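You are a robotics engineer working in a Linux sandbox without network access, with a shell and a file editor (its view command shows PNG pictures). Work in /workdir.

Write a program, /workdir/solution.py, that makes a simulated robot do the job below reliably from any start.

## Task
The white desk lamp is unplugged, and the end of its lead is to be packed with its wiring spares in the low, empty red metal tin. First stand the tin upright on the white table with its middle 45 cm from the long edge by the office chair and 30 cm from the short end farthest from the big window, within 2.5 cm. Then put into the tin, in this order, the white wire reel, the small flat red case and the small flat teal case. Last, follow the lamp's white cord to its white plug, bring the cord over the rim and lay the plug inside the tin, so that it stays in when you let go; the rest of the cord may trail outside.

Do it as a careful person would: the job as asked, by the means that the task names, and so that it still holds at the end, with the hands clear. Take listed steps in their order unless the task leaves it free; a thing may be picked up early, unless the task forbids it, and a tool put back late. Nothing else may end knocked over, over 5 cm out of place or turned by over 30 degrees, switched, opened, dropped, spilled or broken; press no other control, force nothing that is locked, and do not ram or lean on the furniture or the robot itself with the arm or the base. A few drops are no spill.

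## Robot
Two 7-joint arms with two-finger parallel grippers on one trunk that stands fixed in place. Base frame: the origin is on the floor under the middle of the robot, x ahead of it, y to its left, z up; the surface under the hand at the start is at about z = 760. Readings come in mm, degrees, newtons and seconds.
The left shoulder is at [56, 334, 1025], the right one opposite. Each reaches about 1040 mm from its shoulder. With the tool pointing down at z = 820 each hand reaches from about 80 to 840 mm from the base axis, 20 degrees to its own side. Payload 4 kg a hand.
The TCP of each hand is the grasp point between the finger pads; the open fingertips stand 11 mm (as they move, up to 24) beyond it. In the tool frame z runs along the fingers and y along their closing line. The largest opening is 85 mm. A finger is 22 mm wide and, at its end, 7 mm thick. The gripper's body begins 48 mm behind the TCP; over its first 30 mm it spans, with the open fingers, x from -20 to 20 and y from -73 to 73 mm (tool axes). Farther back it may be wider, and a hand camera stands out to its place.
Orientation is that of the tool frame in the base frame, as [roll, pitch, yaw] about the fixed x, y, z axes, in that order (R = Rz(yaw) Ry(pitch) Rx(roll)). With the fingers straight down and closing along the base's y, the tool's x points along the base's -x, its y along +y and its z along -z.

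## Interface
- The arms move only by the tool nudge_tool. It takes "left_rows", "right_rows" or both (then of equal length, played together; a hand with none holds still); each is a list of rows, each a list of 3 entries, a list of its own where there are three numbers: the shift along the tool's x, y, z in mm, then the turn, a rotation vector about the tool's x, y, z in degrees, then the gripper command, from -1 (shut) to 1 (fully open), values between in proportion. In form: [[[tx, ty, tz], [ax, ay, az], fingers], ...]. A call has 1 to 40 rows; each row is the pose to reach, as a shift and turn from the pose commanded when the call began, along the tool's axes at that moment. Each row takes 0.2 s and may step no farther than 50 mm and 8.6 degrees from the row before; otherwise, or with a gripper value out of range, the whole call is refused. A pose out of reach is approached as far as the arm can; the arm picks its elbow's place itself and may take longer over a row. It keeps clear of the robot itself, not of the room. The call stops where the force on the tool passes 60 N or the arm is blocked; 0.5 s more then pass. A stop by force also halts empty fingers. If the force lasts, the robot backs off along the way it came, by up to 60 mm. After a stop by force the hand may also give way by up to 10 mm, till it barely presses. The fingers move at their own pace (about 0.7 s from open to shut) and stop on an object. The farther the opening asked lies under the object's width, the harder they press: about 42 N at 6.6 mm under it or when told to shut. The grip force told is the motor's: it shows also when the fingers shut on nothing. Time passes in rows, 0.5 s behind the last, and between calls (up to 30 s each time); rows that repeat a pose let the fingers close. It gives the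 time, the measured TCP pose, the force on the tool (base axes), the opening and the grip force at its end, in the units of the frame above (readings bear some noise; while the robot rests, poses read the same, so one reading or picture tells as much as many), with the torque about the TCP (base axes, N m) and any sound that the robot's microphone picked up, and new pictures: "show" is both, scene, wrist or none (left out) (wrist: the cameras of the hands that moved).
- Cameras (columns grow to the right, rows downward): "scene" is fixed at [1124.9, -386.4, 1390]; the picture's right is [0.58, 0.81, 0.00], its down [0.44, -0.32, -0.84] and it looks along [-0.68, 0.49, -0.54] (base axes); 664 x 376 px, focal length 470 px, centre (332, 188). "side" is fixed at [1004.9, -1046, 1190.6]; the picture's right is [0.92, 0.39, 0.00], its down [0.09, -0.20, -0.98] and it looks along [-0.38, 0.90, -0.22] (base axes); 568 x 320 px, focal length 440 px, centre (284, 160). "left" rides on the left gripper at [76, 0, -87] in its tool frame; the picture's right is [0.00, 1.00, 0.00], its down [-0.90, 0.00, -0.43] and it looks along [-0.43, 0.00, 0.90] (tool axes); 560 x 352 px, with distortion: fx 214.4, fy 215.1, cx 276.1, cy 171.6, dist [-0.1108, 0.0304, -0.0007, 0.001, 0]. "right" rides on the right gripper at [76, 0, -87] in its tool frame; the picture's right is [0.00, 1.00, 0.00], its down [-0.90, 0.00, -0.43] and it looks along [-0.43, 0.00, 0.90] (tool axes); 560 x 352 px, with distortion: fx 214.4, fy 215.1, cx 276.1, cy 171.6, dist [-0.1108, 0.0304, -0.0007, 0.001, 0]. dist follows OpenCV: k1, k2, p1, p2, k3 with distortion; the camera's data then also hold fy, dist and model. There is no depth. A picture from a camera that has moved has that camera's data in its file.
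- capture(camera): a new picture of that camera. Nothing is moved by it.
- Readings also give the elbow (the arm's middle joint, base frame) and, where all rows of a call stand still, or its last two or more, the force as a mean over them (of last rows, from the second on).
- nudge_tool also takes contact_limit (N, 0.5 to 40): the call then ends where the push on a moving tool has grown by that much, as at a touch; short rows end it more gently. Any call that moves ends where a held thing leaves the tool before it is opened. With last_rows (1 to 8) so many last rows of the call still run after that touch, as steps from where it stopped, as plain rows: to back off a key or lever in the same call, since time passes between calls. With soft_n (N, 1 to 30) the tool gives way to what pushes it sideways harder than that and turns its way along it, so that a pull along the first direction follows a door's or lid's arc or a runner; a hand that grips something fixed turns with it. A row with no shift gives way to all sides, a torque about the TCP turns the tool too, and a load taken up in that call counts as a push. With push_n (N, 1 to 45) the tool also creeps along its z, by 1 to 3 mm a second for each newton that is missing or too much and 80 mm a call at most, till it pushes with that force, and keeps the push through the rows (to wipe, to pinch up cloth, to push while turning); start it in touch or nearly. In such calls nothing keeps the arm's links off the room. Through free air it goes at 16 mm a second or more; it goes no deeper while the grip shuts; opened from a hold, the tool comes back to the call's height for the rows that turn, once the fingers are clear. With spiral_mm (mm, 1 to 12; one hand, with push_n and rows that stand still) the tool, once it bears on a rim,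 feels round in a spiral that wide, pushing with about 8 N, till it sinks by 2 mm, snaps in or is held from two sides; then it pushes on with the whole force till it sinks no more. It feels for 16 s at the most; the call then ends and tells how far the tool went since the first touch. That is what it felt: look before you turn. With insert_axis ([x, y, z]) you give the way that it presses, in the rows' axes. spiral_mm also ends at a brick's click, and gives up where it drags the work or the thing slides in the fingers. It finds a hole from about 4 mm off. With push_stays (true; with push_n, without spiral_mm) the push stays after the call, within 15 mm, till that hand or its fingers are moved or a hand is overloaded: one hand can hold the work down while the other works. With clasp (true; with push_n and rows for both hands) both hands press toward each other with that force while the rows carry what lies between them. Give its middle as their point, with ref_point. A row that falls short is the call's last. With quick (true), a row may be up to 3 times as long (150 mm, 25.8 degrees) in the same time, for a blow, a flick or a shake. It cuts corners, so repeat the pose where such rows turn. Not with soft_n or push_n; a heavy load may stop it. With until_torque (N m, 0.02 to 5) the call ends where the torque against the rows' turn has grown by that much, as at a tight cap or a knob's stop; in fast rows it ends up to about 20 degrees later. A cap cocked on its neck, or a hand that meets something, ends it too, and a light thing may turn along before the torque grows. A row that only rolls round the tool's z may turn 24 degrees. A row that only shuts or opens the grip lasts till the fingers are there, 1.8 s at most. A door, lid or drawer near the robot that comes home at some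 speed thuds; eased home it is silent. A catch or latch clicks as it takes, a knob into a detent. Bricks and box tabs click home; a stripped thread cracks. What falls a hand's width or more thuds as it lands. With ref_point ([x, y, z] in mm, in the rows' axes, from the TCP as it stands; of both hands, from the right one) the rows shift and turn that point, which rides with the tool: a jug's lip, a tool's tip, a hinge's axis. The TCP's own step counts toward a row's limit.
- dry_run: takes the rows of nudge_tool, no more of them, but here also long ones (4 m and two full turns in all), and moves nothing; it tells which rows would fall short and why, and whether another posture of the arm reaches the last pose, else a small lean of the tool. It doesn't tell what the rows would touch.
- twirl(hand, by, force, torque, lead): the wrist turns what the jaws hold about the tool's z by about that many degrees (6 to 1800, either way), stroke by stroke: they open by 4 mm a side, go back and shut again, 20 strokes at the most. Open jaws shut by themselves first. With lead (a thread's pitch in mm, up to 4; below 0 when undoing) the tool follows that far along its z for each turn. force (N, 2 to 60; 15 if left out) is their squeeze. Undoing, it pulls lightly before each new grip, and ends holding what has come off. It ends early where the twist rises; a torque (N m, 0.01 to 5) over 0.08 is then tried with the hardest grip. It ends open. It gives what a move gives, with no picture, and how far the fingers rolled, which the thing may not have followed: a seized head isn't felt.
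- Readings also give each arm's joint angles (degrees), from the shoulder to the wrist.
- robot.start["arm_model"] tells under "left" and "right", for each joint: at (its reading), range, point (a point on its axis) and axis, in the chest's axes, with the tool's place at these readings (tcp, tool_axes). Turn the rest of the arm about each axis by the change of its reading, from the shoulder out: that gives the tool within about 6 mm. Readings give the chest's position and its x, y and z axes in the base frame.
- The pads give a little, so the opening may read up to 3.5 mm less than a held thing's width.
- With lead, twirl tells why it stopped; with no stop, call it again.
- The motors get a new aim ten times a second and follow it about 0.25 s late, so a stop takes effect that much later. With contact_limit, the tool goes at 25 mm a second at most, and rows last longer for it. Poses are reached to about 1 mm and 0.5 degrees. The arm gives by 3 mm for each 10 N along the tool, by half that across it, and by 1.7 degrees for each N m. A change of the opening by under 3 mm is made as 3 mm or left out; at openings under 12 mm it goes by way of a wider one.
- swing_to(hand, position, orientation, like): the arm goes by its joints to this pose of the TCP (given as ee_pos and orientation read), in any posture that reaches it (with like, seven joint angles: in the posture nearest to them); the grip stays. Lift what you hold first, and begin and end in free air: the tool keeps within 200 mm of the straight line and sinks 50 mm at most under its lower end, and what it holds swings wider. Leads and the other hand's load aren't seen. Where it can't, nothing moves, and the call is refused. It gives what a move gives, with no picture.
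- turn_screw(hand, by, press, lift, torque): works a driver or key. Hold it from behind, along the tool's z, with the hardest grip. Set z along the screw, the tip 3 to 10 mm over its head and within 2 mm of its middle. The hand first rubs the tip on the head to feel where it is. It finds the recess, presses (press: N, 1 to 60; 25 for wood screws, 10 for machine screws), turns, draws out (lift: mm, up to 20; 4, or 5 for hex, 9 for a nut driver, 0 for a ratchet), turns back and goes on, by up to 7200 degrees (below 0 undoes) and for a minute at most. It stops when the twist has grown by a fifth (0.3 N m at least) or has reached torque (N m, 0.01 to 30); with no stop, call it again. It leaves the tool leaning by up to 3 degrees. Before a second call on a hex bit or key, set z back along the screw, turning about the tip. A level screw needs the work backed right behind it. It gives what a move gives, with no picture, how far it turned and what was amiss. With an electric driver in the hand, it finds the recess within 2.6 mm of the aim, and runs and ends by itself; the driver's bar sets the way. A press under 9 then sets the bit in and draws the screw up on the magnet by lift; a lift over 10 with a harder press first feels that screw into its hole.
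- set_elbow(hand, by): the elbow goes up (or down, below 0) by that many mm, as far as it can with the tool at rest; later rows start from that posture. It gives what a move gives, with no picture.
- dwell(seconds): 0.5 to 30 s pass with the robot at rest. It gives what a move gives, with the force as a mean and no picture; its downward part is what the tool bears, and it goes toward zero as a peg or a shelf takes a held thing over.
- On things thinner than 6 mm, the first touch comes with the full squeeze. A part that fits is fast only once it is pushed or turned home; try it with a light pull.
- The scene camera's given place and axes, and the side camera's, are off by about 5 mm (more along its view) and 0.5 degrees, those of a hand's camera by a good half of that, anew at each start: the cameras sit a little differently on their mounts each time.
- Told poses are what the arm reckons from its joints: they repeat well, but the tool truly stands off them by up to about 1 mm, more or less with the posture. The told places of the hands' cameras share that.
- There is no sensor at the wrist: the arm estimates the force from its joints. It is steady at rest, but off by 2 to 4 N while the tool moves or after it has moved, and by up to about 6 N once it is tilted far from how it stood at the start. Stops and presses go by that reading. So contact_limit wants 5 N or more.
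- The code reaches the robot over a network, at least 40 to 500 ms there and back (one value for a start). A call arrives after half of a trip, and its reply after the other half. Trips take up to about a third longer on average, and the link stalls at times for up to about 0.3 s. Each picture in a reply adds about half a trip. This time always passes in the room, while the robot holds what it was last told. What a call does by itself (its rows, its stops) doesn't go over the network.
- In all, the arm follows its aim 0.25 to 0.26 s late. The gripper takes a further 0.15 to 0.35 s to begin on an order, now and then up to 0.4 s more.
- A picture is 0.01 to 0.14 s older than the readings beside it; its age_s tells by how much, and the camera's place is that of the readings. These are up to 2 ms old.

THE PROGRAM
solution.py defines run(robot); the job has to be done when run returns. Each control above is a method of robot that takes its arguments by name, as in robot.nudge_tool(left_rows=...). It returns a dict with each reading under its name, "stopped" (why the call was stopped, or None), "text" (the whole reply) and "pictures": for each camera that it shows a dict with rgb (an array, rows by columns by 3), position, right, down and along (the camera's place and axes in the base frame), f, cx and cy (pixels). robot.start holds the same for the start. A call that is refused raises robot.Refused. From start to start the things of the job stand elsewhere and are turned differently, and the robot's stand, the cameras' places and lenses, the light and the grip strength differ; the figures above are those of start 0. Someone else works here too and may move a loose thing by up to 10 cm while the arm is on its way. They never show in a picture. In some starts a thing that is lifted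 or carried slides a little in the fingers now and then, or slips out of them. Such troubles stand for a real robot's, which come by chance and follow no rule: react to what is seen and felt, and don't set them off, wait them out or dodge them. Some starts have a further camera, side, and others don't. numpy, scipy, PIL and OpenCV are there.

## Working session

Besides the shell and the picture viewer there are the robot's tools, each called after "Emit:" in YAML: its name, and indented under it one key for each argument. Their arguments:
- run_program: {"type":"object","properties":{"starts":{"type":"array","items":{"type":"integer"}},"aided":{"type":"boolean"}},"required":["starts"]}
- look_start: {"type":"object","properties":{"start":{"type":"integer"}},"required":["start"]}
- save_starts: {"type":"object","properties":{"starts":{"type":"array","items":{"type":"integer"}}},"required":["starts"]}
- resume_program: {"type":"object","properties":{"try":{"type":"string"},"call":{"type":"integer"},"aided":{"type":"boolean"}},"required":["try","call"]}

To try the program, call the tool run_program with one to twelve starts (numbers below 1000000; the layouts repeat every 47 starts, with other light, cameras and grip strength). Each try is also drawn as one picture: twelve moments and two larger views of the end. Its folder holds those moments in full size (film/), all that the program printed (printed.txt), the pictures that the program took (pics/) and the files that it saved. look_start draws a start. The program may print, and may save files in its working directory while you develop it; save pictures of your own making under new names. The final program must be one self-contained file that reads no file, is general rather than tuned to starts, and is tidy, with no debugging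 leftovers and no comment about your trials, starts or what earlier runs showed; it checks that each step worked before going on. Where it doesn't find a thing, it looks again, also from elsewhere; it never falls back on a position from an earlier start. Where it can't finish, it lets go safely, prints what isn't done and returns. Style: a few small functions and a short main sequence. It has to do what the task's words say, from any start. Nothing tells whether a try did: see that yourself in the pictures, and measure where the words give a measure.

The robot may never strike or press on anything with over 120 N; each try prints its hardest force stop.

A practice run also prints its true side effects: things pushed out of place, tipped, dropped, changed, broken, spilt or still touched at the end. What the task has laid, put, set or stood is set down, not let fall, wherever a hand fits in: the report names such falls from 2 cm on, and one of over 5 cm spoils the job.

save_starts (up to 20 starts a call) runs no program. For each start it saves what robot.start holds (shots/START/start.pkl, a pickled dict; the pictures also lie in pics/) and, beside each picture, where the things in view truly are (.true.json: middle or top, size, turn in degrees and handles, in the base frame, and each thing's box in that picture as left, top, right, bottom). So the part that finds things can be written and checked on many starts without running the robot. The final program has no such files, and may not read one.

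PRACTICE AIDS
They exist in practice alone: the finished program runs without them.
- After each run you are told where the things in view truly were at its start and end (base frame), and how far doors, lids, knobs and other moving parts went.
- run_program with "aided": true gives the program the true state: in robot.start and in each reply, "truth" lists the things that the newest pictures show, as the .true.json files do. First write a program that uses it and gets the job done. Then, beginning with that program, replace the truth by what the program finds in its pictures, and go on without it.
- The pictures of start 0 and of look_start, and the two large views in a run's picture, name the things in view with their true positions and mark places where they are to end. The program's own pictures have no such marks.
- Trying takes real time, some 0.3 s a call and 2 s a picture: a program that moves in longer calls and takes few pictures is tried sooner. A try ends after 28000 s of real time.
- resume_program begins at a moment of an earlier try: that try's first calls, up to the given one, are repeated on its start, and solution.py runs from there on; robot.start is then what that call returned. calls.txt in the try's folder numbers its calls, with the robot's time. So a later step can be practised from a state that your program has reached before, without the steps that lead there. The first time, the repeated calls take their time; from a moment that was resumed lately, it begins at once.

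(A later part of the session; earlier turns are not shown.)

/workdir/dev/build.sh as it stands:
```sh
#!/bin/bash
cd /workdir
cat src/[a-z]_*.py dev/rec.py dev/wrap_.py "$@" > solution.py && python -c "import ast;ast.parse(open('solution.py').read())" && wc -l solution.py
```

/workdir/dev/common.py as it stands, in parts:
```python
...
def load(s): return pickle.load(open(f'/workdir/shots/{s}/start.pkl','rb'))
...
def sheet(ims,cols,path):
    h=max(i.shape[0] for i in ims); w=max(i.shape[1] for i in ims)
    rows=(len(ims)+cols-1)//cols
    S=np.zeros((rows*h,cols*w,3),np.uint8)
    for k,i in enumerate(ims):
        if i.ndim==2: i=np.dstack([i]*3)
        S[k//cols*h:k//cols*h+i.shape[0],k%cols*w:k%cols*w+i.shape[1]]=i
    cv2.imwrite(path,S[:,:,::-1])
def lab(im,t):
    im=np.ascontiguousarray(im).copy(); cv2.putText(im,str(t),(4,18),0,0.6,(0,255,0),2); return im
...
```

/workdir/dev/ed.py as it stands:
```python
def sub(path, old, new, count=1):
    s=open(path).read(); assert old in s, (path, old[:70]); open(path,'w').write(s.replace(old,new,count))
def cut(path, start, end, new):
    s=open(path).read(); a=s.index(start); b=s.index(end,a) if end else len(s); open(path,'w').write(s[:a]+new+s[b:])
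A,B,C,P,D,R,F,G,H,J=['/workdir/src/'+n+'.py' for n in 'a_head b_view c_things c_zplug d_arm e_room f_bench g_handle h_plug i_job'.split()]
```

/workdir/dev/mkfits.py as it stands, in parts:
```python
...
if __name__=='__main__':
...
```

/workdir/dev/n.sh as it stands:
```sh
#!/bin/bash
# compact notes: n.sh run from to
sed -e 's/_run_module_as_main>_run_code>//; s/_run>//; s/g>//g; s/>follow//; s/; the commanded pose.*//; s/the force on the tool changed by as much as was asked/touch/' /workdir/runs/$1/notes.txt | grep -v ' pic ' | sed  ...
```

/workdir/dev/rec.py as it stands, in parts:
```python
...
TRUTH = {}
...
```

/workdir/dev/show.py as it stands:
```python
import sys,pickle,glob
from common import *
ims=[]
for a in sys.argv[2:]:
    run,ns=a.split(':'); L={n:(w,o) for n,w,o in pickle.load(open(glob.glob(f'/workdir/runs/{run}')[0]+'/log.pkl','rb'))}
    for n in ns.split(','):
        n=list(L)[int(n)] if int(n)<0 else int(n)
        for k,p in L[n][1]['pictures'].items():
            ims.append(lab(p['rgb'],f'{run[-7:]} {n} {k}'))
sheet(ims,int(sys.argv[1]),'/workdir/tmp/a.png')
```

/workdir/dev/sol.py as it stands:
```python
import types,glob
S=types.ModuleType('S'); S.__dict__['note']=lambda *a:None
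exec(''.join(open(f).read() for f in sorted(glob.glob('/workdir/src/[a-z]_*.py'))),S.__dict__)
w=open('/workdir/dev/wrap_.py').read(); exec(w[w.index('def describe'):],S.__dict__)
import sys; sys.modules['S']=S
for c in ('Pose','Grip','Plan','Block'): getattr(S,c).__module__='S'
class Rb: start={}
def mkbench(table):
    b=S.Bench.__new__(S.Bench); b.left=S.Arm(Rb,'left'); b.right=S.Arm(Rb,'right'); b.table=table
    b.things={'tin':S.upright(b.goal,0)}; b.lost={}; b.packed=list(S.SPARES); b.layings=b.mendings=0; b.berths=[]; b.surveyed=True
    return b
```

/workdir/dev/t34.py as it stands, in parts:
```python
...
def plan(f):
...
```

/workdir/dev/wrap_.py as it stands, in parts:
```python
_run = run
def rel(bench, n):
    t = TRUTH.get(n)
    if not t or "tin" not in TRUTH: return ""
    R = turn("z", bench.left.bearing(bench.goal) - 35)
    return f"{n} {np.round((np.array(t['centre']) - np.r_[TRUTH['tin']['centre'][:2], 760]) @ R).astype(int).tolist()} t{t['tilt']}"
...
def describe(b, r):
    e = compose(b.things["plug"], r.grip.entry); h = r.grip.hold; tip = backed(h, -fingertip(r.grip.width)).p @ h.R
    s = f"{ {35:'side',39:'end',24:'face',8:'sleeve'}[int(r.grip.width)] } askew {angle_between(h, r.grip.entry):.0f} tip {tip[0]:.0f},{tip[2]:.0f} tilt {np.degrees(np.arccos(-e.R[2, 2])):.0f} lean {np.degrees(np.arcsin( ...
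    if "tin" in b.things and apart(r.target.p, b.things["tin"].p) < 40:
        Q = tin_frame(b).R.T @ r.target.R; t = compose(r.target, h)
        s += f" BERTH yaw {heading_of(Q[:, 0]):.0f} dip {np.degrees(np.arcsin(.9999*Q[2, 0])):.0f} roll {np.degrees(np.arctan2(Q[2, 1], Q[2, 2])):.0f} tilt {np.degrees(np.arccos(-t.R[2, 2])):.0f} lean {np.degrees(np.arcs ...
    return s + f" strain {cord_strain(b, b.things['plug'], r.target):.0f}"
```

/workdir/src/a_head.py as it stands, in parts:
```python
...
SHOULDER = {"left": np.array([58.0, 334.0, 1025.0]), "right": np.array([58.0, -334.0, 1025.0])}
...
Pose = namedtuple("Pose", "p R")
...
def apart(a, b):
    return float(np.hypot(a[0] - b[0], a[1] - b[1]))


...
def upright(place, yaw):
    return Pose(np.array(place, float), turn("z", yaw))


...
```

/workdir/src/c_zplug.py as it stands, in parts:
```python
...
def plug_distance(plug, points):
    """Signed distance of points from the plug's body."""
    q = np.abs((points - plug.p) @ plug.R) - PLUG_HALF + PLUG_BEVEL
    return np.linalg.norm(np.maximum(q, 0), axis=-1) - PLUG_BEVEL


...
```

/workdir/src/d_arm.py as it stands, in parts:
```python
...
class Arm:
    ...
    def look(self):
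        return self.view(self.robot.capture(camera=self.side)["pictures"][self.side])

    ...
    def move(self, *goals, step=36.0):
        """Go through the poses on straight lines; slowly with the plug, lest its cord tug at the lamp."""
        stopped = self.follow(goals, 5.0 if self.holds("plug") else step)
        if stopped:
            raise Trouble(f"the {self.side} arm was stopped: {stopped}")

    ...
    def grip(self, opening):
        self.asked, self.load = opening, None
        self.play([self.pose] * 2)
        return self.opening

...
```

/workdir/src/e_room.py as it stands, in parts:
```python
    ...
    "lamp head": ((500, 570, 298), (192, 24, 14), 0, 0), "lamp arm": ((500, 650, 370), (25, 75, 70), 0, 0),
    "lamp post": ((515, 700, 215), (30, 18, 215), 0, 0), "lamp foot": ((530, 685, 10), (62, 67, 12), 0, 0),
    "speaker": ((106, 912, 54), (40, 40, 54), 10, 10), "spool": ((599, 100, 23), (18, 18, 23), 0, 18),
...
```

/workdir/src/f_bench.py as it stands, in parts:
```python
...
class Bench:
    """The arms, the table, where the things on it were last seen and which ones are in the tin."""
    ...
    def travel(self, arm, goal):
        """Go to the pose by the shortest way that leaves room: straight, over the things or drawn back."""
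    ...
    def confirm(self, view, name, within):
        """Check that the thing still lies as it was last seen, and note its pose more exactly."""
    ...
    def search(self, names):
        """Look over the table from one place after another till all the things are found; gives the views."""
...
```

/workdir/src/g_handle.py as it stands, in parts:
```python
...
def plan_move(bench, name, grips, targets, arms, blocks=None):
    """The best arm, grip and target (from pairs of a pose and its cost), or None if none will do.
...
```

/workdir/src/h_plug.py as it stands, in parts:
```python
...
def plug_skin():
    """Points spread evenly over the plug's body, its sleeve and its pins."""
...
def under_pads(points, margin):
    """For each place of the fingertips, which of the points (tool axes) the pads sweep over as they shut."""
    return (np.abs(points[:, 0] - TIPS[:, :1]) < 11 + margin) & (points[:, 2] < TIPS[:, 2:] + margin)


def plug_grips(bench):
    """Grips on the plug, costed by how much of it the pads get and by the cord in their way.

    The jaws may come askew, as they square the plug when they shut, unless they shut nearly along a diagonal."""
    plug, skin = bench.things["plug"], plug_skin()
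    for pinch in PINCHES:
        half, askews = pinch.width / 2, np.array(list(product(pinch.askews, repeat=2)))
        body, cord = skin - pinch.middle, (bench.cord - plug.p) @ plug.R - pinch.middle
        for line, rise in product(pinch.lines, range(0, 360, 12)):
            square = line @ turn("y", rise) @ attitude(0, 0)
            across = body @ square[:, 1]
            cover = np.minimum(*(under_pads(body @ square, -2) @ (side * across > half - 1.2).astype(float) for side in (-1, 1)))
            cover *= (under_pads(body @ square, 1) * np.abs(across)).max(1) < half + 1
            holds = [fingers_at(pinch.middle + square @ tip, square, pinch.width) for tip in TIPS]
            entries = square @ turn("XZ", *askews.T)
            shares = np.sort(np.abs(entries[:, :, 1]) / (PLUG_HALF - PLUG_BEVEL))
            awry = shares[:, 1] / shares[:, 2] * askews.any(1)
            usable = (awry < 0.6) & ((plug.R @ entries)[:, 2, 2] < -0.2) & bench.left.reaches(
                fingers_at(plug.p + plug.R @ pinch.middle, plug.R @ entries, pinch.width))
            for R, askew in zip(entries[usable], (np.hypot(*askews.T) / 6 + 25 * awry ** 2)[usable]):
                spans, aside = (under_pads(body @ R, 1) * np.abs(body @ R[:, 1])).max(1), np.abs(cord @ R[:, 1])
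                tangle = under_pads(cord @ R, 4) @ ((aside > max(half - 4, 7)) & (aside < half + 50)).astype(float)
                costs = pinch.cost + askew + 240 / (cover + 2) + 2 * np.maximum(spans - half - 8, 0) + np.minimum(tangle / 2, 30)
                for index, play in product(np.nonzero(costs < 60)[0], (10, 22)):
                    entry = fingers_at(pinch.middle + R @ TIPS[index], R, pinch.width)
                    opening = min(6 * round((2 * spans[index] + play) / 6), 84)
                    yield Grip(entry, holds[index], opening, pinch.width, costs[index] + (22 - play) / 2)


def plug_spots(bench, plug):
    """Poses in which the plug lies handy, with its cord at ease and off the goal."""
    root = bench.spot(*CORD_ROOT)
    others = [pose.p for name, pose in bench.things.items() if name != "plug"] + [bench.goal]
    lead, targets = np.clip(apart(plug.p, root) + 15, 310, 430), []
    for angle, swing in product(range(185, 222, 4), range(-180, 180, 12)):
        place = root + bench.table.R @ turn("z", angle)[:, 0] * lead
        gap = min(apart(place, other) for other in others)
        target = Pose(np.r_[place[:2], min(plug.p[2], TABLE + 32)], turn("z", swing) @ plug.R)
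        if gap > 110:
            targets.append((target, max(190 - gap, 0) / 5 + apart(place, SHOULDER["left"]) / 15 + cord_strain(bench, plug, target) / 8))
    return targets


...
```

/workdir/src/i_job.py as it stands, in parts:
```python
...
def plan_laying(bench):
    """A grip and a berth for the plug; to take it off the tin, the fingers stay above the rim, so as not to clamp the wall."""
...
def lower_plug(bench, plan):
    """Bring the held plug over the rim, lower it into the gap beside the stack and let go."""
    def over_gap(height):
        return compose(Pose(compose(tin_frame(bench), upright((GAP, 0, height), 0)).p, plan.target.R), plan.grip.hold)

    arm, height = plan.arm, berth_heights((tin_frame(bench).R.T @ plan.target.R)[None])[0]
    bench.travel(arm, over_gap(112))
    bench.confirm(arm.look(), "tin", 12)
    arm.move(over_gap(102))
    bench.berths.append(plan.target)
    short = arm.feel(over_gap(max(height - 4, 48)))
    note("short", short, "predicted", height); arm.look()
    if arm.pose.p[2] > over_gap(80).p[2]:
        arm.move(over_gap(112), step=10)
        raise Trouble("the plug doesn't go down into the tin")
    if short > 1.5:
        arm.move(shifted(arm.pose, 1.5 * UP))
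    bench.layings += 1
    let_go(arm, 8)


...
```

```bash
cd /workdir; dev/n.sh 033_start78 | sed -n '/>> lay_plug/,$p' | grep -vE 'look_at|raise_elbow|>> plan_move|LAMP' | head -48 | cut -c1-200; grep -n 'pic .*take' runs/033_start78/notes.txt | tail -12 | cut -c1-40 | tr '\n' ' '
```

```text
>> lay_plug
   plug [429.6 525.7  29.6] boot -20.5 pitch -24.3 roll 0.1 up 0.9 score 226.6 err [ 0.1 -0.4  1.9] 0.4 tilt 31
   plan ('left', 66, 25.6, [282.0, 448.0, 69.0], 'mark', -52.0) side askew 25 tip 5,-8 tilt 42 lean -14 twist 42 gap 17 BERTH yaw -15 dip 0 roll 0 tilt 60 lean 0 twist 52 strain 33
>> fetch_plug
   plan ('left', 66, 17.4, [209.0, 610.0, 30.0], 'mark', -63.4) side askew 0 tip -0,-8 tilt 50 lean 1 twist 28 gap 15 strain 37
139 fetch_plutake>travel>move>_watched l t 309.8 [911.2, 159.7, 852.2] [178.3, -49.9, -41.8] F [-0.2, -2.0, 1.8] w 85.2 0.1 [1, 69, 2, 45, -57, 41, 78] 1176  
confirm_plug 2.1 [-0.3 -0.9  0. ]
141 lay_plufetch_plutake>grip>_watched l t 313.2 [911.8, 158.8, 852.4] [177.8, -49.9, -41.4] F [0.2, -1.4, 1.2] w 66.4 0.1 [1, 69, 2, 44, -56, 41, 77] 1175  
142 fetch_plutake>move>_watched l t 314.6 [923.3, 146.1, 836.4] [177.7, -49.8, -41.4] F [-1.5, -1.6, 0.3] w 66.4 0.2 [2, 73, 3, 39, -56, 42, 75] 1151  
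143 fetch_plutake>feel>_watched l t 318.2 [947.4, 123.6, 810.1] [177.8, -49.8, -41.3] F [0.2, -1.9, 1.6] w 66.4 0.1 [4, 81, 6, 24, -53, 45, 66] 1091  
145 lay_plufetch_plutake>grip>_watched l t 321.3 [946.6, 123.5, 809.9] [178.1, -49.6, -41.6] F [-0.8, -1.9, 1.9] w 0.0 35.3 [4, 81, 6, 25, -53, 45, 66] 1093  
146 lay_plufetch_plutake>grip>_watched l t 323.5 [946.7, 123.5, 810.0] [178.1, -49.6, -41.6] F [-0.8, -1.9, 2.1] w 66.0 0.1 [4, 81, 6, 25, -53, 45, 66] 1093  
TROUBLE the grip on the plug is 0 mm wide
147 attempt>recover>move>_watched l t 326.1 [917.2, 152.9, 844.6] [178.1, -49.6, -41.6] F [0.1, -2.1, 2.6] w 66.0 0.1 [2, 71, 4, 42, -58, 42, 76] 1164  
>> lay_plug
   plug [454.7 532.9  27.6] boot -39.1 pitch -23.0 roll -7.2 up 0.9 score 230.1 err [-0.2 -2.2 -0. ] -2.0 tilt 31
   plan ('left', 72, 51.3, [282.0, 448.0, 64.0], 'mark', -66.0) end askew 24 tip 5,-8 tilt 48 lean -7 twist 6 gap 13 BERTH yaw -15 dip 0 roll -45 tilt 15 lean 0 twist 40 strain 68
>> fetch_plug
   plan ('left', 72, 51.3, [209.0, 610.0, 28.0], 'mark', -96.3) end askew 0 tip 5,-8 tilt 48 lean -7 twist 6 gap 13 strain 7
159 fetch_plutake>travel>move>_watched l t 356.1 [935.7, 152.6, 850.4] [-179.4, -59.7, -50.1] F [1.0, -1.8, 0.2] w 85.2 0.0 [-3, 77, -5, 35, -63, 45, 92] 1121  
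160 fetch_plutake>travel>move>_watched l t 358.9 [919.9, 100.4, 855.3] [-169.3, -46.6, -21.0] F [-0.7, -2.9, 1.0] w 85.2 0.1 [34, 71, 48, 52, -63, 27, 31] 1160  
confirm_plug 2.3 [0.4 0.7 0. ]
163 lay_plufetch_plutake>grip>_watched l t 364.7 [920.0, 100.3, 855.4] [-169.2, -46.6, -20.5] F [-0.4, -2.5, 1.1] w 72.0 0.1 [26, 66, 22, 51, -19, 19, 6] 1193  
164 fetch_plutake>move>_watched l t 366.1 [935.7, 99.4, 840.0] [-169.3, -46.5, -21.0] F [-1.7, -3.8, 2.1] w 72.0 0.1 [24, 70, 22, 45, -19, 21, 6] 1169  
165 fetch_plutake>feel>_watched l t 368.9 [967.6, 95.0, 813.0] [-169.2, -46.6, -21.1] F [-1.6, -3.3, 2.5] w 72.0 0.0 [22, 78, 24, 30, -18, 27, 2] 1108  
167 lay_plufetch_plutake>grip>_watched l t 372.5 [967.2, 94.8, 812.3] [-169.5, -46.8, -20.7] F [-1.3, -2.8, 2.6] w 0.0 32.0 [22, 78, 24, 30, -18, 27, 2] 1108  
168 lay_plufetch_plutake>grip>_watched l t 375.0 [967.2, 94.8, 812.2] [-169.5, -46.8, -20.7] F [-1.3, -2.8, 2.6] w 71.6 0.0 [22, 78, 24, 30, -18, 27, 2] 1108  
TROUBLE the grip on the plug is 0 mm wide
169 attempt>recover>move>_watched l t 376.9 [926.9, 98.4, 850.5] [-169.5, -46.9, -20.7] F [-0.3, -2.7, 2.1] w 71.6 0.1 [25, 67, 21, 49, -18, 19, 6] 1185  
>> lay_plug
   plug [480.3 545.   29.3] boot -22.2 pitch -29.2 roll -0.2 up 0.9 score 217.5 err [-0.7 -1.1  2. ] -1.1 tilt 31
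   plan ('left', 72, 34.9, [282.0, 448.0, 64.0], 'mark', -91.8) side askew 32 tip 15,9 tilt 61 lean -18 twist 52 gap 8 BERTH yaw 0 dip 0 roll 0 tilt 84 lean 0 twist 36 strain 58
>> fetch_plug
   plan ('left', 60, 29.3, [232.0, 573.0, 29.0], 'mark', -111.5) face askew 0 tip 15,0 tilt 57 lean 35 twist 58 gap 6 strain 5
182 fetch_plutake>travel>move>_watched l t 406.7 [934.0, 177.4, 850.0] [179.7, -57.8, -49.6] F [0.2, -0.9, 1.2] w 85.2 0.1 [-6, 78, -8, 32, -55, 48, 87] 1116  
183 fetch_plutake>travel>move>_watched l t 409.7 [949.7, 115.1, 848.9] [133.2, -37.9, 43.9] F [-0.7, -2.0, 1.4] w 85.2 0.0 [-2, 74, -40, 54, -78, -16, 69] 1147  
184 fetch_plutake>travel>move>_watched l t 410.9 [949.9, 112.8, 846.9] [133.2, -38.0, 43.8] F [-0.7, -3.5, 1.0] w 85.2 0.2 [-1, 74, -39, 53, -77, -16, 68] 1145  
confirm_plug 1.9 [-0.9  0.9  0. ]
186 lay_plufetch_plutake>grip>_watched l t 414.0 [950.0, 112.9, 847.4] [133.2, -38.0, 43.8] F [-0.7, -3.5, 1.0] w 60.4 0.0 [-1, 74, -39, 53, -77, -16, 68] 1145  
187 fetch_plutake>move>_watched l t 415.5 [967.7, 108.7, 834.4] [132.6, -37.9, 44.2] F [-2.0, -3.7, 1.9] w 60.4 0.1 [0, 78, -42, 47, -83, -17, 78] 1116  
188 fetch_plutake>feel>_watched l t 418.4 [1002.8, 97.6, 810.9] [133.0, -37.7, 43.9] F [-1.1, -3.7, 1.4] w 60.4 0.0 [4, 88, -55, 28, -98, -21, 108] 1046  
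190 lay_plufetch_plutake>grip>_watched l t 421.4 [1002.9, 98.3, 812.7] [132.6, -37.7, 44.1] F [-2.0, -3.3, 3.3] w 26.4 43.9 [3, 88, -55, 28, -98, -21, 108] 1047  
191 fetch_plutake>move>_watched l t 425.2 [1003.0, 98.4, 855.6] [133.0, -37.8, 43.9] F [-0.9, -4.2, 0.4] w 25.2 43.6 [3, 84, -57, 29, -100, -25, 110] 1072  
192 fetch_pluset_down>travel>move>_watched l t 434.1 [911.7, 225.9, 842.8] [132.8, -37.8, 13.5] F [-0.1, -2.0, 2.3] w 25.2 44.3 [-21, 104, -127, 44, -86, -56, 176] 929  
TROUBLE row 1 steps farther than a row can; nothing moved
193 recover>set_down>travel>move>_watched l t 437.7 [911.6, 225.9, 849.7] [132.9, -37.8, 13.4] F [-0.4, -2.0, 1.4] w 25.2 43.8 [-21, 103, -127, 44, -86, -56, 175] 934  
195 recover>set_down>travel>move>_watched l t 441.5 [911.7, 226.0, 849.8] [132.8, -37.8, 13.4] F [-0.3, -1.9, 0.8] w 25.2 44.1 [-22, 101, -118, 44, -95, -52, 176] 952  
197 recover>set_down>travel>move>_watched l t 445.7 [911.7, 225.4, 829.6] [132.8, -37.8, 13.9] F [0.0, -2.0, 2.2] w 25.2 43.9 [-21, 105, -127, 45, -86, -55, 176] 921  
221:144 pic ['left'] attempt>g>lay_plug> 247:162 pic ['left'] attempt>g>lay_plug> 252:166 pic ['left'] attempt>g>lay_plug> 279:185 pic ['left'] attempt>g>lay_plug> 284:189 pic ['left'] attempt>g>lay_plug> 329:219 pic ['left'] attempt>g>lay_plug> 357:238 pic ['left'] attempt>g>lay_plug> 362:242 pic ['left'] attempt>g>lay_plug> 395:268 pic ['left'] attempt>g>lay_plug> 400:272 pic ['left'] attempt>g>lay_plug> 451:303 pic ['left'] attempt>g>lay_plug> 456:307 pic ['left'] attempt>g>lay_plug> 
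```

```bash
cd /workdir/dev; python show.py 3 '033_start78:140,144,166' '032_start78:-1' >/dev/null 2>&1; grep -n 'pic .*take' ../runs/032_start78/notes.txt | sed -n '13,18p' | cut -c1-60;  grep -n 'pic .*take' ../runs/027_start78/notes.txt | tail -8 | cut -c1-70; python show.py 3 '033_start78:140,144,166' '027_start78:228,232,244'
```

```text
175:114 pic ['left'] attempt>g>pack>take>look
180:118 pic ['left'] attempt>g>pack>take>look
221:145 pic ['left'] attempt>g>lay_plug>g>fetch_plug>take>lo
226:149 pic ['left'] attempt>g>lay_plug>g>fetch_plug>take>lo
252:167 pic ['left'] attempt>g>lay_plug>g>fetch_plug>take>lo
257:171 pic ['left'] attempt>g>lay_plug>g>fetch_plug>take>lo
327:227 pic ['left'] attempt>g>lay_plug>take>look
332:231 pic ['left'] attempt>g>lay_plug>take>look
355:246 pic ['left'] attempt>g>lay_plug>take>look
360:250 pic ['left'] attempt>g>lay_plug>take>look
397:276 pic ['left'] attempt>g>stand_tin>take>look
402:280 pic ['left'] attempt>g>stand_tin>take>look
434:302 pic ['left'] attempt>g>lay_plug>take>look
439:306 pic ['left'] attempt>g>lay_plug>take>lookTraceback (most recent call last):
  File "/workdir/dev/show.py", line 8, in <module>
    for k,p in L[n][1]['pictures'].items():
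               ~^^^
KeyError: 228
```

```bash
cd /workdir/dev; python - <<'E'
import pickle
from common import *
ims=[]
for run,ns in (('033_start78',(144,166,242)),('027_start78',(231,250,306)),('032_start78',(149,171))):
    L={n:o for n,w,o in pickle.load(open(f'/workdir/runs/{run}/log.pkl','rb'))}
    for n in ns: ims.append(lab(cv2.resize(L[n]['pictures']['left']['rgb'][130:330,150:410],(390,300)),f'{run} {n}'))
sheet(ims,4,'/workdir/tmp/a.png')
E
```

```text
(no output)
```

View /workdir/tmp/a.png

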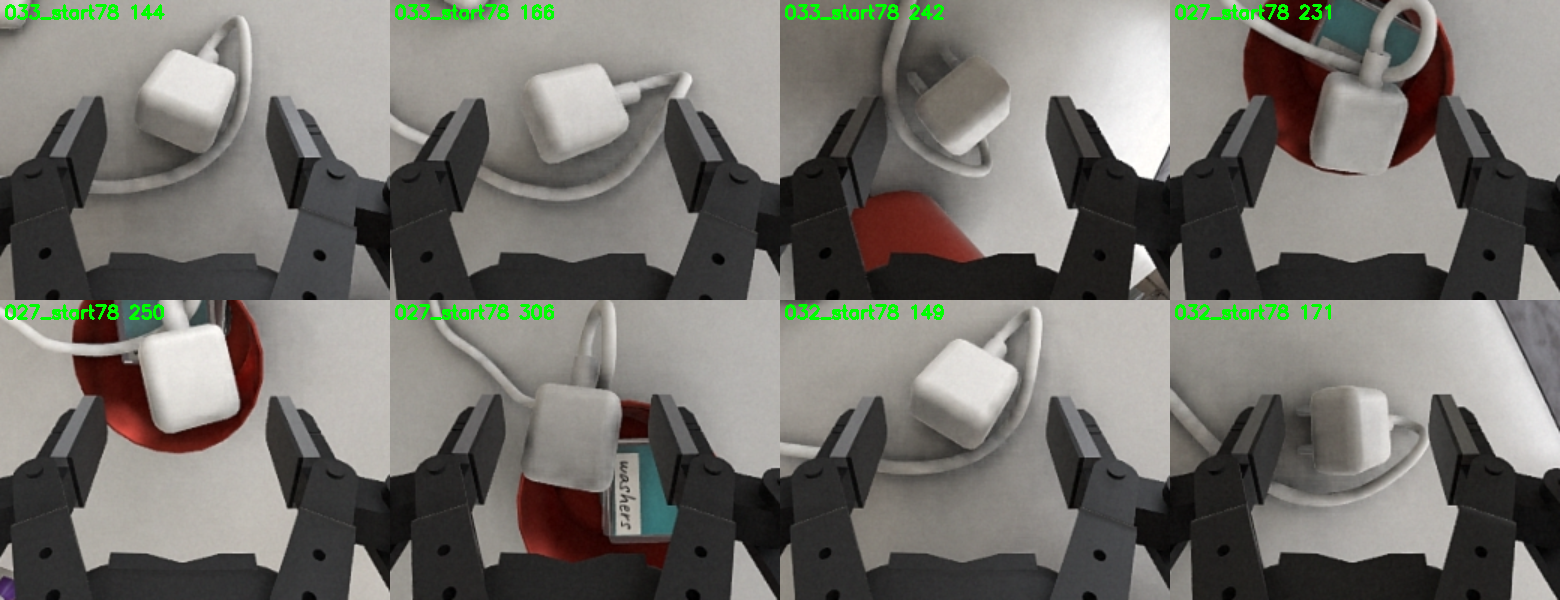

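```bash
cd /workdir/dev; python - <<'E'
import glob,re
from collections import defaultdict
T=defaultdict(lambda:[0,0]); bad=[]
for d in sorted(glob.glob('/workdir/runs/0*')):
    if int(d.split('/')[-1][:3])<9: continue
    try: L=open(d+'/notes.txt').read().split('\n')
    except: continue
    cur=None
    def close(ok,why=''):
        global cur
        if cur:
            k=(cur[0],'fetch' if cur[4] else 'askew' if cur[1]>12 else 'sq',cur[3]); T[k][0]+=1; T[k][1]+=not ok
            if not ok: bad.append((d[-12:],cur,why[8:50]))
        cur=None
    pend=None
    for l in L:
        m=re.search(r"\) (side|end|face|sleeve) askew (\d+) tip (\S+),(\S+) tilt",l)
        if m: close(True); pend=(m[1],int(m[2]),int(m[3]),int(m[4]),'BERTH' not in l)
        if 'confirm_plug' in l and pend: cur=pend
        if l.startswith('TROUBLE') and cur: close(not re.search('grip on the plug is|left the fing|askew in|met some',l),l)
    close(True)
for k in sorted(T): print(k,T[k])
for b in bad: print(b)
E
```

```text
('end', 'askew', -8) [2, 1]
('end', 'askew', 0) [1, 0]
('end', 'fetch', -8) [6, 2]
('end', 'fetch', 0) [4, 0]
('end', 'fetch', 4) [2, 0]
('end', 'fetch', 9) [1, 0]
('face', 'askew', -4) [1, 0]
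('face', 'fetch', -8) [1, 0]
('face', 'fetch', -4) [1, 0]
('face', 'fetch', 0) [3, 0]
('face', 'sq', -8) [1, 0]
('face', 'sq', -4) [3, 0]
('side', 'askew', -8) [2, 0]
('side', 'askew', -4) [5, 3]
('side', 'askew', 0) [7, 2]
('side', 'askew', 4) [8, 2]
('side', 'askew', 9) [12, 4]
('side', 'fetch', -8) [8, 3]
('side', 'fetch', -4) [13, 1]
('side', 'fetch', 0) [9, 2]
('side', 'fetch', 4) [6, 2]
('side', 'fetch', 9) [10, 2]
('side', 'sq', -8) [8, 2]
('side', 'sq', -4) [16, 0]
('side', 'sq', 0) [18, 0]
('side', 'sq', 4) [8, 0]
('side', 'sq', 9) [15, 1]
('sleeve', 'fetch', -26) [1, 0]
('sleeve', 'sq', -19) [1, 1]
('sleeve', 'sq', -7) [1, 0]
('sleeve', 'sq', -1) [1, 0]
('sleeve', 'sq', 7) [1, 0]
('s/009_start7', ('side', 12, 6, -8, False), 'the plug left the fingers')
('/010_start13', ('side', 0, 5, 4, True), 'the fingers met something at the plug')
('/010_start13', ('side', 0, 0, -4, True), 'the grip on the plug is 0 mm wide')
('s/010_start3', ('side', 0, -5, -8, False), 'the fingers met something at the tin')
('/014_start47', ('side', 43, 0, -4, False), 'the grip on the plug is 0 mm wide')
('/014_start47', ('end', 24, -5, -8, False), 'the grip on the plug is 0 mm wide')
('/014_start48', ('side', 34, 15, 9, False), 'the plug lies askew in the fingers')
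('/014_start48', ('side', 50, 15, 9, False), 'the plug lies askew in the fingers')
('/014_start48', ('side', 50, 0, -4, False), 'the plug lies askew in the fingers')
('/014_start48', ('side', 50, 15, 9, False), 'the plug lies askew in the fingers')
('/014_start49', ('side', 43, 10, 4, False), 'the plug lies askew in the fingers')
('/014_start49', ('side', 38, 5, 0, False), 'the grip on the plug is 0 mm wide')
('/014_start49', ('side', 0, 15, 0, True), 'the fingers met something at the plug')
('/014_start51', ('side', 38, 10, 4, False), 'the plug lies askew in the fingers')
('/014_start53', ('side', 0, -5, 9, True), 'the reel left the fingers')
('/014_start66', ('side', 0, -5, 9, True), 'the teal case left the fingers')
('/015_start20', ('end', 0, -10, -8, True), 'the grip on the plug is 0 mm wide')
('/015_start26', ('side', 34, 0, -4, False), 'the plug left the fingers')
('/016_start31', ('side', 0, 0, -8, True), 'the plug left the fingers')
('/016_start31', ('side', 45, 15, 9, False), 'the plug lies askew in the fingers')
('/016_start31', ('side', 8, 15, 9, False), 'the plug left the fingers')
('/016_start35', ('side', 0, -10, 4, True), 'the plug left the fingers')
('/027_start78', ('side', 18, 10, 0, False), 'the grip on the plug is 0 mm wide')
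('032_start108', ('sleeve', 0, -22, -19, False), 'the fingers met something at the plug')
('/032_start78', ('side', 0, -5, -8, True), 'the grip on the plug is 0 mm wide')
('/033_start78', ('side', 0, 0, -8, True), 'the grip on the plug is 0 mm wide')
('/033_start78', ('end', 0, 5, -8, True), 'the grip on the plug is 0 mm wide')
('/033_start78', ('side', 0, -10, 0, True), 'the fingers met something at the plug')
```

```bash
cd /workdir/dev; cat mkfits.py | head -30; cat > t52.py <<'E'
from sol import *
import pickle,numpy as np,sys
from multiprocessing import Pool
F=pickle.load(open('fits2.pkl','rb'))
def one(f):
    run,n,table,pose,cord=f
    b=mkbench(S.Pose(*table)); pose=S.Pose(*pose); b.things['plug']=pose; b.cord=cord
    p=S.plan_laying(b); s=f"{run[-11:]} {n} "; far=S.apart(pose.p,S.SHOULDER['left'])
    if p is None or (p.mark<-32 and far>850):
        grips=list(S.plug_grips(b)); g2=[g._replace(hold=g.entry) for g in grips]
        q=S.plan_move(b,'plug',g2,S.plug_spots(b,pose),[b.left])
        if q is None: return s+'NONE'
        g=grips[[id(x) for x in g2].index(id(q.grip))]
        return s+f"FETCH {q.mark:.0f} c{g.cost:.0f} "+S.describe(b,q._replace(grip=g))
    return s+f"lay {p.mark:.0f} c{p.grip.cost:.0f} "+S.describe(b,p)
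with Pool(4) as P: out=P.map(one,F)
open(sys.argv[1],'w').write('\n'.join(out)+'\n')
E
time python t52.py /workdir/tmp/p0.txt; python - <<'E'
from ed import *
sub(H,"""                costs = pinch.cost + askew + 240 / (cover + 2) + 2 * np.maximum(spans - half - 8, 0) + np.minimum(tangle / 2, 30)
""","""                costs = pinch.cost + askew + 240 / (cover + 2) + 2 * np.maximum(spans - half - 8, 0) + np.minimum(tangle / 2, 30)
                costs += 2.5 * (askew > 0) * wedging(body[solid] @ R)
""")
sub(H,"""    plug, skin = bench.things["plug"], plug_skin()
""","""    plug, skin = bench.things["plug"], plug_skin()
    solid = plug_distance(upright((0, 0, 0), 0), skin) < 0.5
""")
sub(H,"def plug_grips(bench):",'''def wedging(points):
    """By how much the body (tool axes) is wider beside the pads than between them, so that they may squeeze it out."""
    return np.max([across.max() - (under_pads(points, -2) * across).max(1) for across in (points[:, 1], -points[:, 1])], 0)


def plug_grips(bench):''')
sub(R,'''    "lamp post"''','''    "lamp head, once the cord has tugged the lamp round": ((527, 547, 298), (192, 24, 14), 20, 0),
    "lamp post"''')
E
python t52.py /workdir/tmp/p1.txt; diff ../tmp/p0.txt ../tmp/p1.txt | grep '^[<>]' | sort -k2,3 -s | cut -c1-150 | sed 's/lean [-0-9]* twist [0-9]*//g; s/_start/ /'
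```

```text
import os; os.environ['OMP_NUM_THREADS']=os.environ['OPENBLAS_NUM_THREADS']='1'
from sol import *
from common import *
import re
from multiprocessing import Pool
def one(d):
    L=pickle.load(open(d+'/log.pkl','rb')); arm=S.Arm(Rb,'left'); views={}; first=[]
    rd={}; cur=None
    for l in open(d+'/notes.txt'):
        m=re.match(r'\d+ \S* l t \S+ (\[.*?\]) (\[.*?\]) F .*? w (\S+)',l)
        if m: cur={'left_ee_pos':eval(m[1]),'left_orientation':eval(m[2]),'left_grip_width':float(m[3])}
        if re.match(r'\d+ pic',l): rd[int(l.split()[0])]=cur
    for n,w,o in L:
        if 'left' in o['pictures'] and (n==0 or 'survey' in w or 'inspect_plug' in w or 'cord_views' in w):
            arm.reading=o if n==0 else rd[n]; views[n]=arm.view(o['pictures']['left'])
            if 'inspect_plug' not in w and n<40: first.append(views[n])
    table=S.find_table(first); out=[]; pics=[]
    for l in open(d+'/notes.txt'):
        if ' pic ' in l and 'inspect_plug' in l: pics.append(int(l.split()[0]))
        if l.startswith('   plug ['):
            p=np.array(re.findall(r'-?[\d.]+',l)[:3],float); vs=[views[n] for n in pics[-3:]]
            pose,s=S.fit_plug(vs,table.p+table.R@p)
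            if s>1.35: out.append((d.split('/')[-1],pics[-1],table,pose,S.cord_points(vs,pose)))
    return out
if __name__=='__main__':
    old=pickle.load(open('fits2.pkl','rb')) if os.path.exists('fits2.pkl') else []
    ds=[d for p in sys.argv[1:] for d in sorted(glob.glob('/workdir/runs/'+p))]
    with Pool(4) as P: old+=sum(P.map(one,ds),[])
    pickle.dump(old,open('fits2.pkl','wb')); print(len(old))
< 013 50 101 FETCH -86 c24 side askew 18 tip -10,-8 tilt 54  gap -2 strain 7
> 013 50 101 FETCH -102 c45 sleeve askew 0 tip 1,-26 tilt 50  gap 16 strain 3
< 013 56 135 FETCH -57 c8 side askew 11 tip -5,0 tilt 50  gap 3 strain 12
> 013 56 135 FETCH -63 c13 side askew 11 tip -5,0 tilt 50  gap 3 strain 12
< 013 57 113 FETCH -53 c11 side askew 11 tip 0,-4 tilt 44  gap 17 strain 19
> 013 57 113 FETCH -60 c18 side askew 11 tip 0,0 tilt 44  gap 16 strain 19
< 013 61 141 FETCH -60 c9 side askew 8 tip -10,-4 tilt 50  gap 2 strain 7
> 013 61 141 FETCH -67 c16 side askew 8 tip -10,-4 tilt 50  gap 2 strain 7
< 013 62 149 lay -8 c5 side askew 8 tip 10,9 tilt 12  gap 30 BERTH yaw -0 dip 15 roll 0 tilt 15  strain 61
> 013 62 149 lay -12 c7 side askew 8 tip 5,9 tilt 12  gap 30 BERTH yaw -0 dip 15 roll 0 tilt 15  strain 61
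< 014 47 212 lay -43 c21 side askew 36 tip 0,0 tilt 42  gap 1 BERTH yaw 90 dip 15 roll 0 tilt 3  strain 50
> 014 47 212 lay -45 c23 side askew 36 tip 0,0 tilt 42  gap 1 BERTH yaw 90 dip 15 roll 0 tilt 3  strain 50
< 014 47 237 lay -31 c27 end askew 18 tip 0,-8 tilt 18  gap 24 BERTH yaw 135 dip 15 roll -45 tilt 17  strain 47
> 014 47 237 lay -42 c6 side askew 0 tip -10,-4 tilt 50  gap 15 BERTH yaw 75 dip 15 roll 0 tilt 51  strain 71
< 014 47 257 lay -31 c33 end askew 11 tip 5,-8 tilt 29  gap 30 BERTH yaw 135 dip 15 roll -30 tilt 16  strain 37
> 014 47 257 lay -38 c7 side askew 0 tip -10,-4 tilt 52  gap 12 BERTH yaw 90 dip 15 roll 0 tilt 39  strain 64
< 014 48 103 FETCH -62 c19 end askew 8 tip -15,4 tilt 48  gap 16 strain 3
> 014 48 103 FETCH -66 c22 end askew 8 tip -15,4 tilt 48  gap 16 strain 3
< 014 48 131 lay -40 c27 side askew 25 tip 15,4 tilt 47  gap 30 BERTH yaw 180 dip 0 roll 0 tilt 12  strain 66
> 014 48 131 lay -47 c26 side askew 8 tip 15,9 tilt 47  gap 30 BERTH yaw 180 dip 0 roll 0 tilt 12  strain 66
< 014 48 156 lay -41 c32 side askew 45 tip 15,9 tilt 46  gap 30 BERTH yaw 180 dip 15 roll -0 tilt 21  strain 82
> 014 48 156 lay -47 c39 side askew 45 tip 15,9 tilt 46  gap 30 BERTH yaw 180 dip 15 roll -0 tilt 21  strain 82
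< 014 48 181 lay -39 c13 face askew 12 tip 15,-4 tilt 19  gap 30 BERTH yaw -165 dip 0 roll 75 tilt 15  strain 4
> 014 48 181 lay -41 c10 face askew 0 tip 15,-4 tilt 31  gap 30 BERTH yaw 180 dip 0 roll 75 tilt 15  strain 59
< 014 48 253 lay -41 c14 face askew 17 tip 15,-4 tilt 26  gap 30 BERTH yaw -165 dip 0 roll 75 tilt 15  strain 4
> 014 48 253 lay -43 c11 face askew 0 tip 15,-4 tilt 36  gap 30 BERTH yaw 180 dip 0 roll 75 tilt 15  strain 60
< 014 48 279 lay -37 c13 face askew 12 tip 15,-4 tilt 18  gap 30 BERTH yaw -165 dip 0 roll 75 tilt 15  strain 3
> 014 48 279 lay -39 c10 face askew 0 tip 15,-4 tilt 30  gap 30 BERTH yaw 180 dip 0 roll 75 tilt 15  strain 47
< 014 49 110 FETCH -61 c17 end askew 11 tip -15,-0 tilt 49  gap 7 strain 2
> 014 49 110 FETCH -67 c23 end askew 8 tip -15,-0 tilt 49  gap 11 strain 2
< 014 49 135 FETCH -61 c17 end askew 11 tip -15,-0 tilt 50  gap 10 strain 2
> 014 49 135 FETCH -66 c24 end askew 8 tip -15,-0 tilt 50  gap 13 strain 2
< 014 49 154 FETCH -95 c27 end askew 8 tip -15,-4 tilt 60  gap -1 strain 16
> 014 49 154 FETCH -101 c33 end askew 8 tip -15,-4 tilt 60  gap -1 strain 16
< 014 49 172 FETCH -91 c25 end askew 8 tip -15,-4 tilt 59  gap -2 strain 0
> 014 49 172 FETCH -98 c32 end askew 8 tip -15,-4 tilt 59  gap -2 strain 0
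< 014 51 121 FETCH -66 c20 end askew 18 tip -15,-0 tilt 50  gap 7 strain 3
> 014 51 121 FETCH -74 c29 end askew 16 tip -15,-0 tilt 50  gap 10 strain 3
< 014 53 30 lay -12 c9 side askew 11 tip -10,-4 tilt 29  gap 16 BERTH yaw 90 dip 15 roll 0 tilt 39  strain 15
> 014 53 30 lay -12 c7 side askew 0 tip 15,9 tilt 40  gap 29 BERTH yaw 90 dip 15 roll 0 tilt 51  strain 15
< 014 64 127 lay -16 c12 side askew 11 tip 15,4 tilt 1  gap 30 BERTH yaw 90 dip 15 roll 0 tilt 39  strain 57
> 014 64 127 lay -18 c7 side askew 0 tip 15,9 tilt 15  gap 30 BERTH yaw 90 dip 15 roll 0 tilt 51  strain 57
< 015 20 105 FETCH -91 c33 end askew 23 tip -5,-8 tilt 53  gap -1 strain 11
> 015 20 105 FETCH -105 c46 end askew 23 tip -5,-8 tilt 53  gap -1 strain 11
< 015 20 125 FETCH -72 c14 face askew 17 tip 10,-4 tilt 50  gap 13 strain 3
> 015 20 125 FETCH -77 c19 face askew 17 tip 10,-4 tilt 50  gap 13 strain 3
< 015 20 154 lay -37 c14 face askew 12 tip -10,-8 tilt 25  gap 30 BERTH yaw -135 dip 15 roll 90 tilt 9  strain 29
> 015 20 154 lay -40 c11 face askew 0 tip 15,-4 tilt 24  gap 30 BERTH yaw 180 dip 0 roll 75 tilt 15  strain 42
< 015 21 101 FETCH -71 c14 face askew 24 tip 15,-0 tilt 50  gap 17 strain 1
> 015 21 101 FETCH -78 c19 face askew 34 tip 10,-4 tilt 50  gap 17 strain 1
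< 015 21 132 lay -18 c19 side askew 34 tip 10,4 tilt 42  gap 30 BERTH yaw 180 dip 15 roll -0 tilt 9  strain 28
> 015 21 132 lay -18 c16 side askew 34 tip 5,9 tilt 42  gap 30 BERTH yaw 180 dip 15 roll -0 tilt 9  strain 28
< 015 22 141 lay -16 c9 side askew 11 tip 15,9 tilt 54  gap 15 BERTH yaw 180 dip 15 roll -0 tilt 21  strain 33
> 015 22 141 lay -20 c13 side askew 8 tip 15,9 tilt 54  gap 14 BERTH yaw 180 dip 15 roll -0 tilt 21  strain 33
< 015 24 118 FETCH -110 c45 end askew 25 tip 5,-8 tilt 58  gap 3 strain 5
> 015 24 118 FETCH -117 c53 end askew 8 tip -15,-0 tilt 58  gap 18 strain 3
< 015 25 31 lay -30 c9 side askew 18 tip 10,9 tilt 44  gap 17 BERTH yaw -0 dip 0 roll 0 tilt 60  strain 32
> 015 25 31 lay -32 c11 side askew 18 tip 10,9 tilt 44  gap 17 BERTH yaw -0 dip 0 roll 0 tilt 60  strain 32
< 015 26 140 lay -26 c16 side askew 18 tip 10,0 tilt 15  gap 30 BERTH yaw 90 dip 15 roll 0 tilt 51  strain 65
> 015 26 140 lay -32 c23 side askew 23 tip 10,0 tilt 15  gap 30 BERTH yaw 90 dip 15 roll 0 tilt 51  strain 65
< 015 27 155 lay -22 c14 side askew 23 tip -10,-0 tilt 42  gap 30 BERTH yaw 180 dip 15 roll -0 tilt 3  strain 46
> 015 27 155 lay -25 c7 side askew 8 tip 10,9 tilt 17  gap 30 BERTH yaw 165 dip 0 roll -15 tilt 19  strain 32
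< 015 27 29 lay -10 c7 side askew 8 tip 10,4 tilt 50  gap 19 BERTH yaw 180 dip 15 roll -0 tilt 9  strain 42
> 015 27 29 lay -14 c5 side askew 0 tip 15,9 tilt 50  gap 14 BERTH yaw 180 dip 15 roll -0 tilt 9  strain 42
< 016 29 118 FETCH -104 c53 end askew 16 tip -15,-0 tilt 52  gap 11 strain 2
> 016 29 118 FETCH -111 c57 end askew 16 tip -15,4 tilt 52  gap 9 strain 2
< 016 29 151 lay -28 c15 side askew 8 tip -5,-8 tilt 34  gap 30 BERTH yaw -75 dip 45 roll 0 tilt 15  strain 35
> 016 29 151 lay -30 c24 sleeve askew 0 tip -15,-22 tilt 34  gap 30 BERTH yaw -90 dip 45 roll 15 tilt 15  strain 2
< 016 30 119 FETCH -82 c20 side askew 18 tip -10,-4 tilt 53  gap -1 strain 10
> 016 30 119 FETCH -94 c19 side askew 24 tip -10,9 tilt 64  gap -0 strain 2
< 016 31 140 FETCH -74 c30 side askew 34 tip 0,-8 tilt 45  gap 15 strain 29
> 016 31 140 FETCH -88 c42 side askew 34 tip 5,-0 tilt 45  gap 13 strain 29
< 016 31 169 lay -26 c21 side askew 23 tip 15,9 tilt 32  gap 10 BERTH yaw 180 dip 30 roll 0 tilt 42  strain 19
> 016 31 169 lay -29 c16 side askew 23 tip 10,9 tilt 32  gap 6 BERTH yaw 180 dip 30 roll 0 tilt 42  strain 19
< 016 32 37 lay -30 c8 side askew 11 tip -5,0 tilt 24  gap 20 BERTH yaw 0 dip 0 roll 0 tilt 48  strain 25
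> 016 32 37 lay -35 c10 side askew 11 tip -5,0 tilt 24  gap 21 BERTH yaw 0 dip 0 roll 0 tilt 48  strain 25
< 016 33 104 lay -8 c5 side askew 0 tip 10,4 tilt 50  gap 24 BERTH yaw 180 dip 15 roll -0 tilt 9  strain 44
> 016 33 104 lay -8 c3 side askew 0 tip 5,9 tilt 50  gap 19 BERTH yaw 180 dip 15 roll -0 tilt 9  strain 44
< 016 34 189 lay -22 c12 side askew 8 tip 15,0 tilt 15  gap 30 BERTH yaw 0 dip 75 roll 0 tilt 27  strain 48
> 016 34 189 lay -23 c10 side askew 0 tip 15,0 tilt 22  gap 30 BERTH yaw 0 dip 75 roll 0 tilt 15  strain 48
< 016 35 132 FETCH -57 c6 side askew 11 tip -10,4 tilt 48  gap 1 strain 4
> 016 35 132 FETCH -62 c11 side askew 8 tip -10,0 tilt 48  gap -0 strain 4
< 016 35 192 lay -18 c19 side askew 34 tip 10,4 tilt 40  gap 30 BERTH yaw 180 dip 15 roll -0 tilt 9  strain 32
> 016 35 192 lay -18 c16 side askew 34 tip 5,9 tilt 40  gap 30 BERTH yaw 180 dip 15 roll -0 tilt 9  strain 32
real	2m28.984s
user	4m45.973s
sys	0m3.969s
```

```bash
cd /workdir/dev; python - <<'E'
from ed import *
sub(H,"costs += 2.5 * (askew > 0) * wedging(body[solid] @ R)","costs += 3 * (askew > 0) * np.maximum(wedging(body[solid] @ R) - 2.5, 0)")
sub(H,"lead, targets = np.clip(apart(plug.p, root) + 15, 310, 430), []","lead, targets = np.clip(apart(plug.p, root) + 15, 310, 320 if bench.berths else 430), []")
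sub(J,'''    bench.travel(arm, over_gap(112))
    bench.confirm(arm.look(), "tin", 12)
    arm.move(over_gap(102))
    bench.berths.append(plan.target)
''','''    bench.berths.append(plan.target)
    bench.travel(arm, over_gap(108))
    bench.confirm(arm.look(), "tin", 25)
    arm.move(over_gap(102))
''')
sub(J,"arm.move(over_gap(112), step=10)","arm.move(over_gap(108))")
sub(D,"5.0 if self.holds","7.0 if self.holds")
E
cat > endtruth.py <<'E'

_B = []
_init = Bench.__init__
def _binit(self, robot): _init(self, robot); _B.append(self)
Bench.__init__ = _binit
def RESUME(robot):
    _run(robot); robot.capture(camera="scene"); b = _B[0]
    if TRUTH: print("END", rel(b, "plug"), "lamp", TRUTH.get("desk lamp", {}).get("yaw", 999) + 45, "layings", b.layings)
E
./build.sh dev/endtruth.py; cp -r ../src bak/src_033
```

```text
1477 solution.py
```

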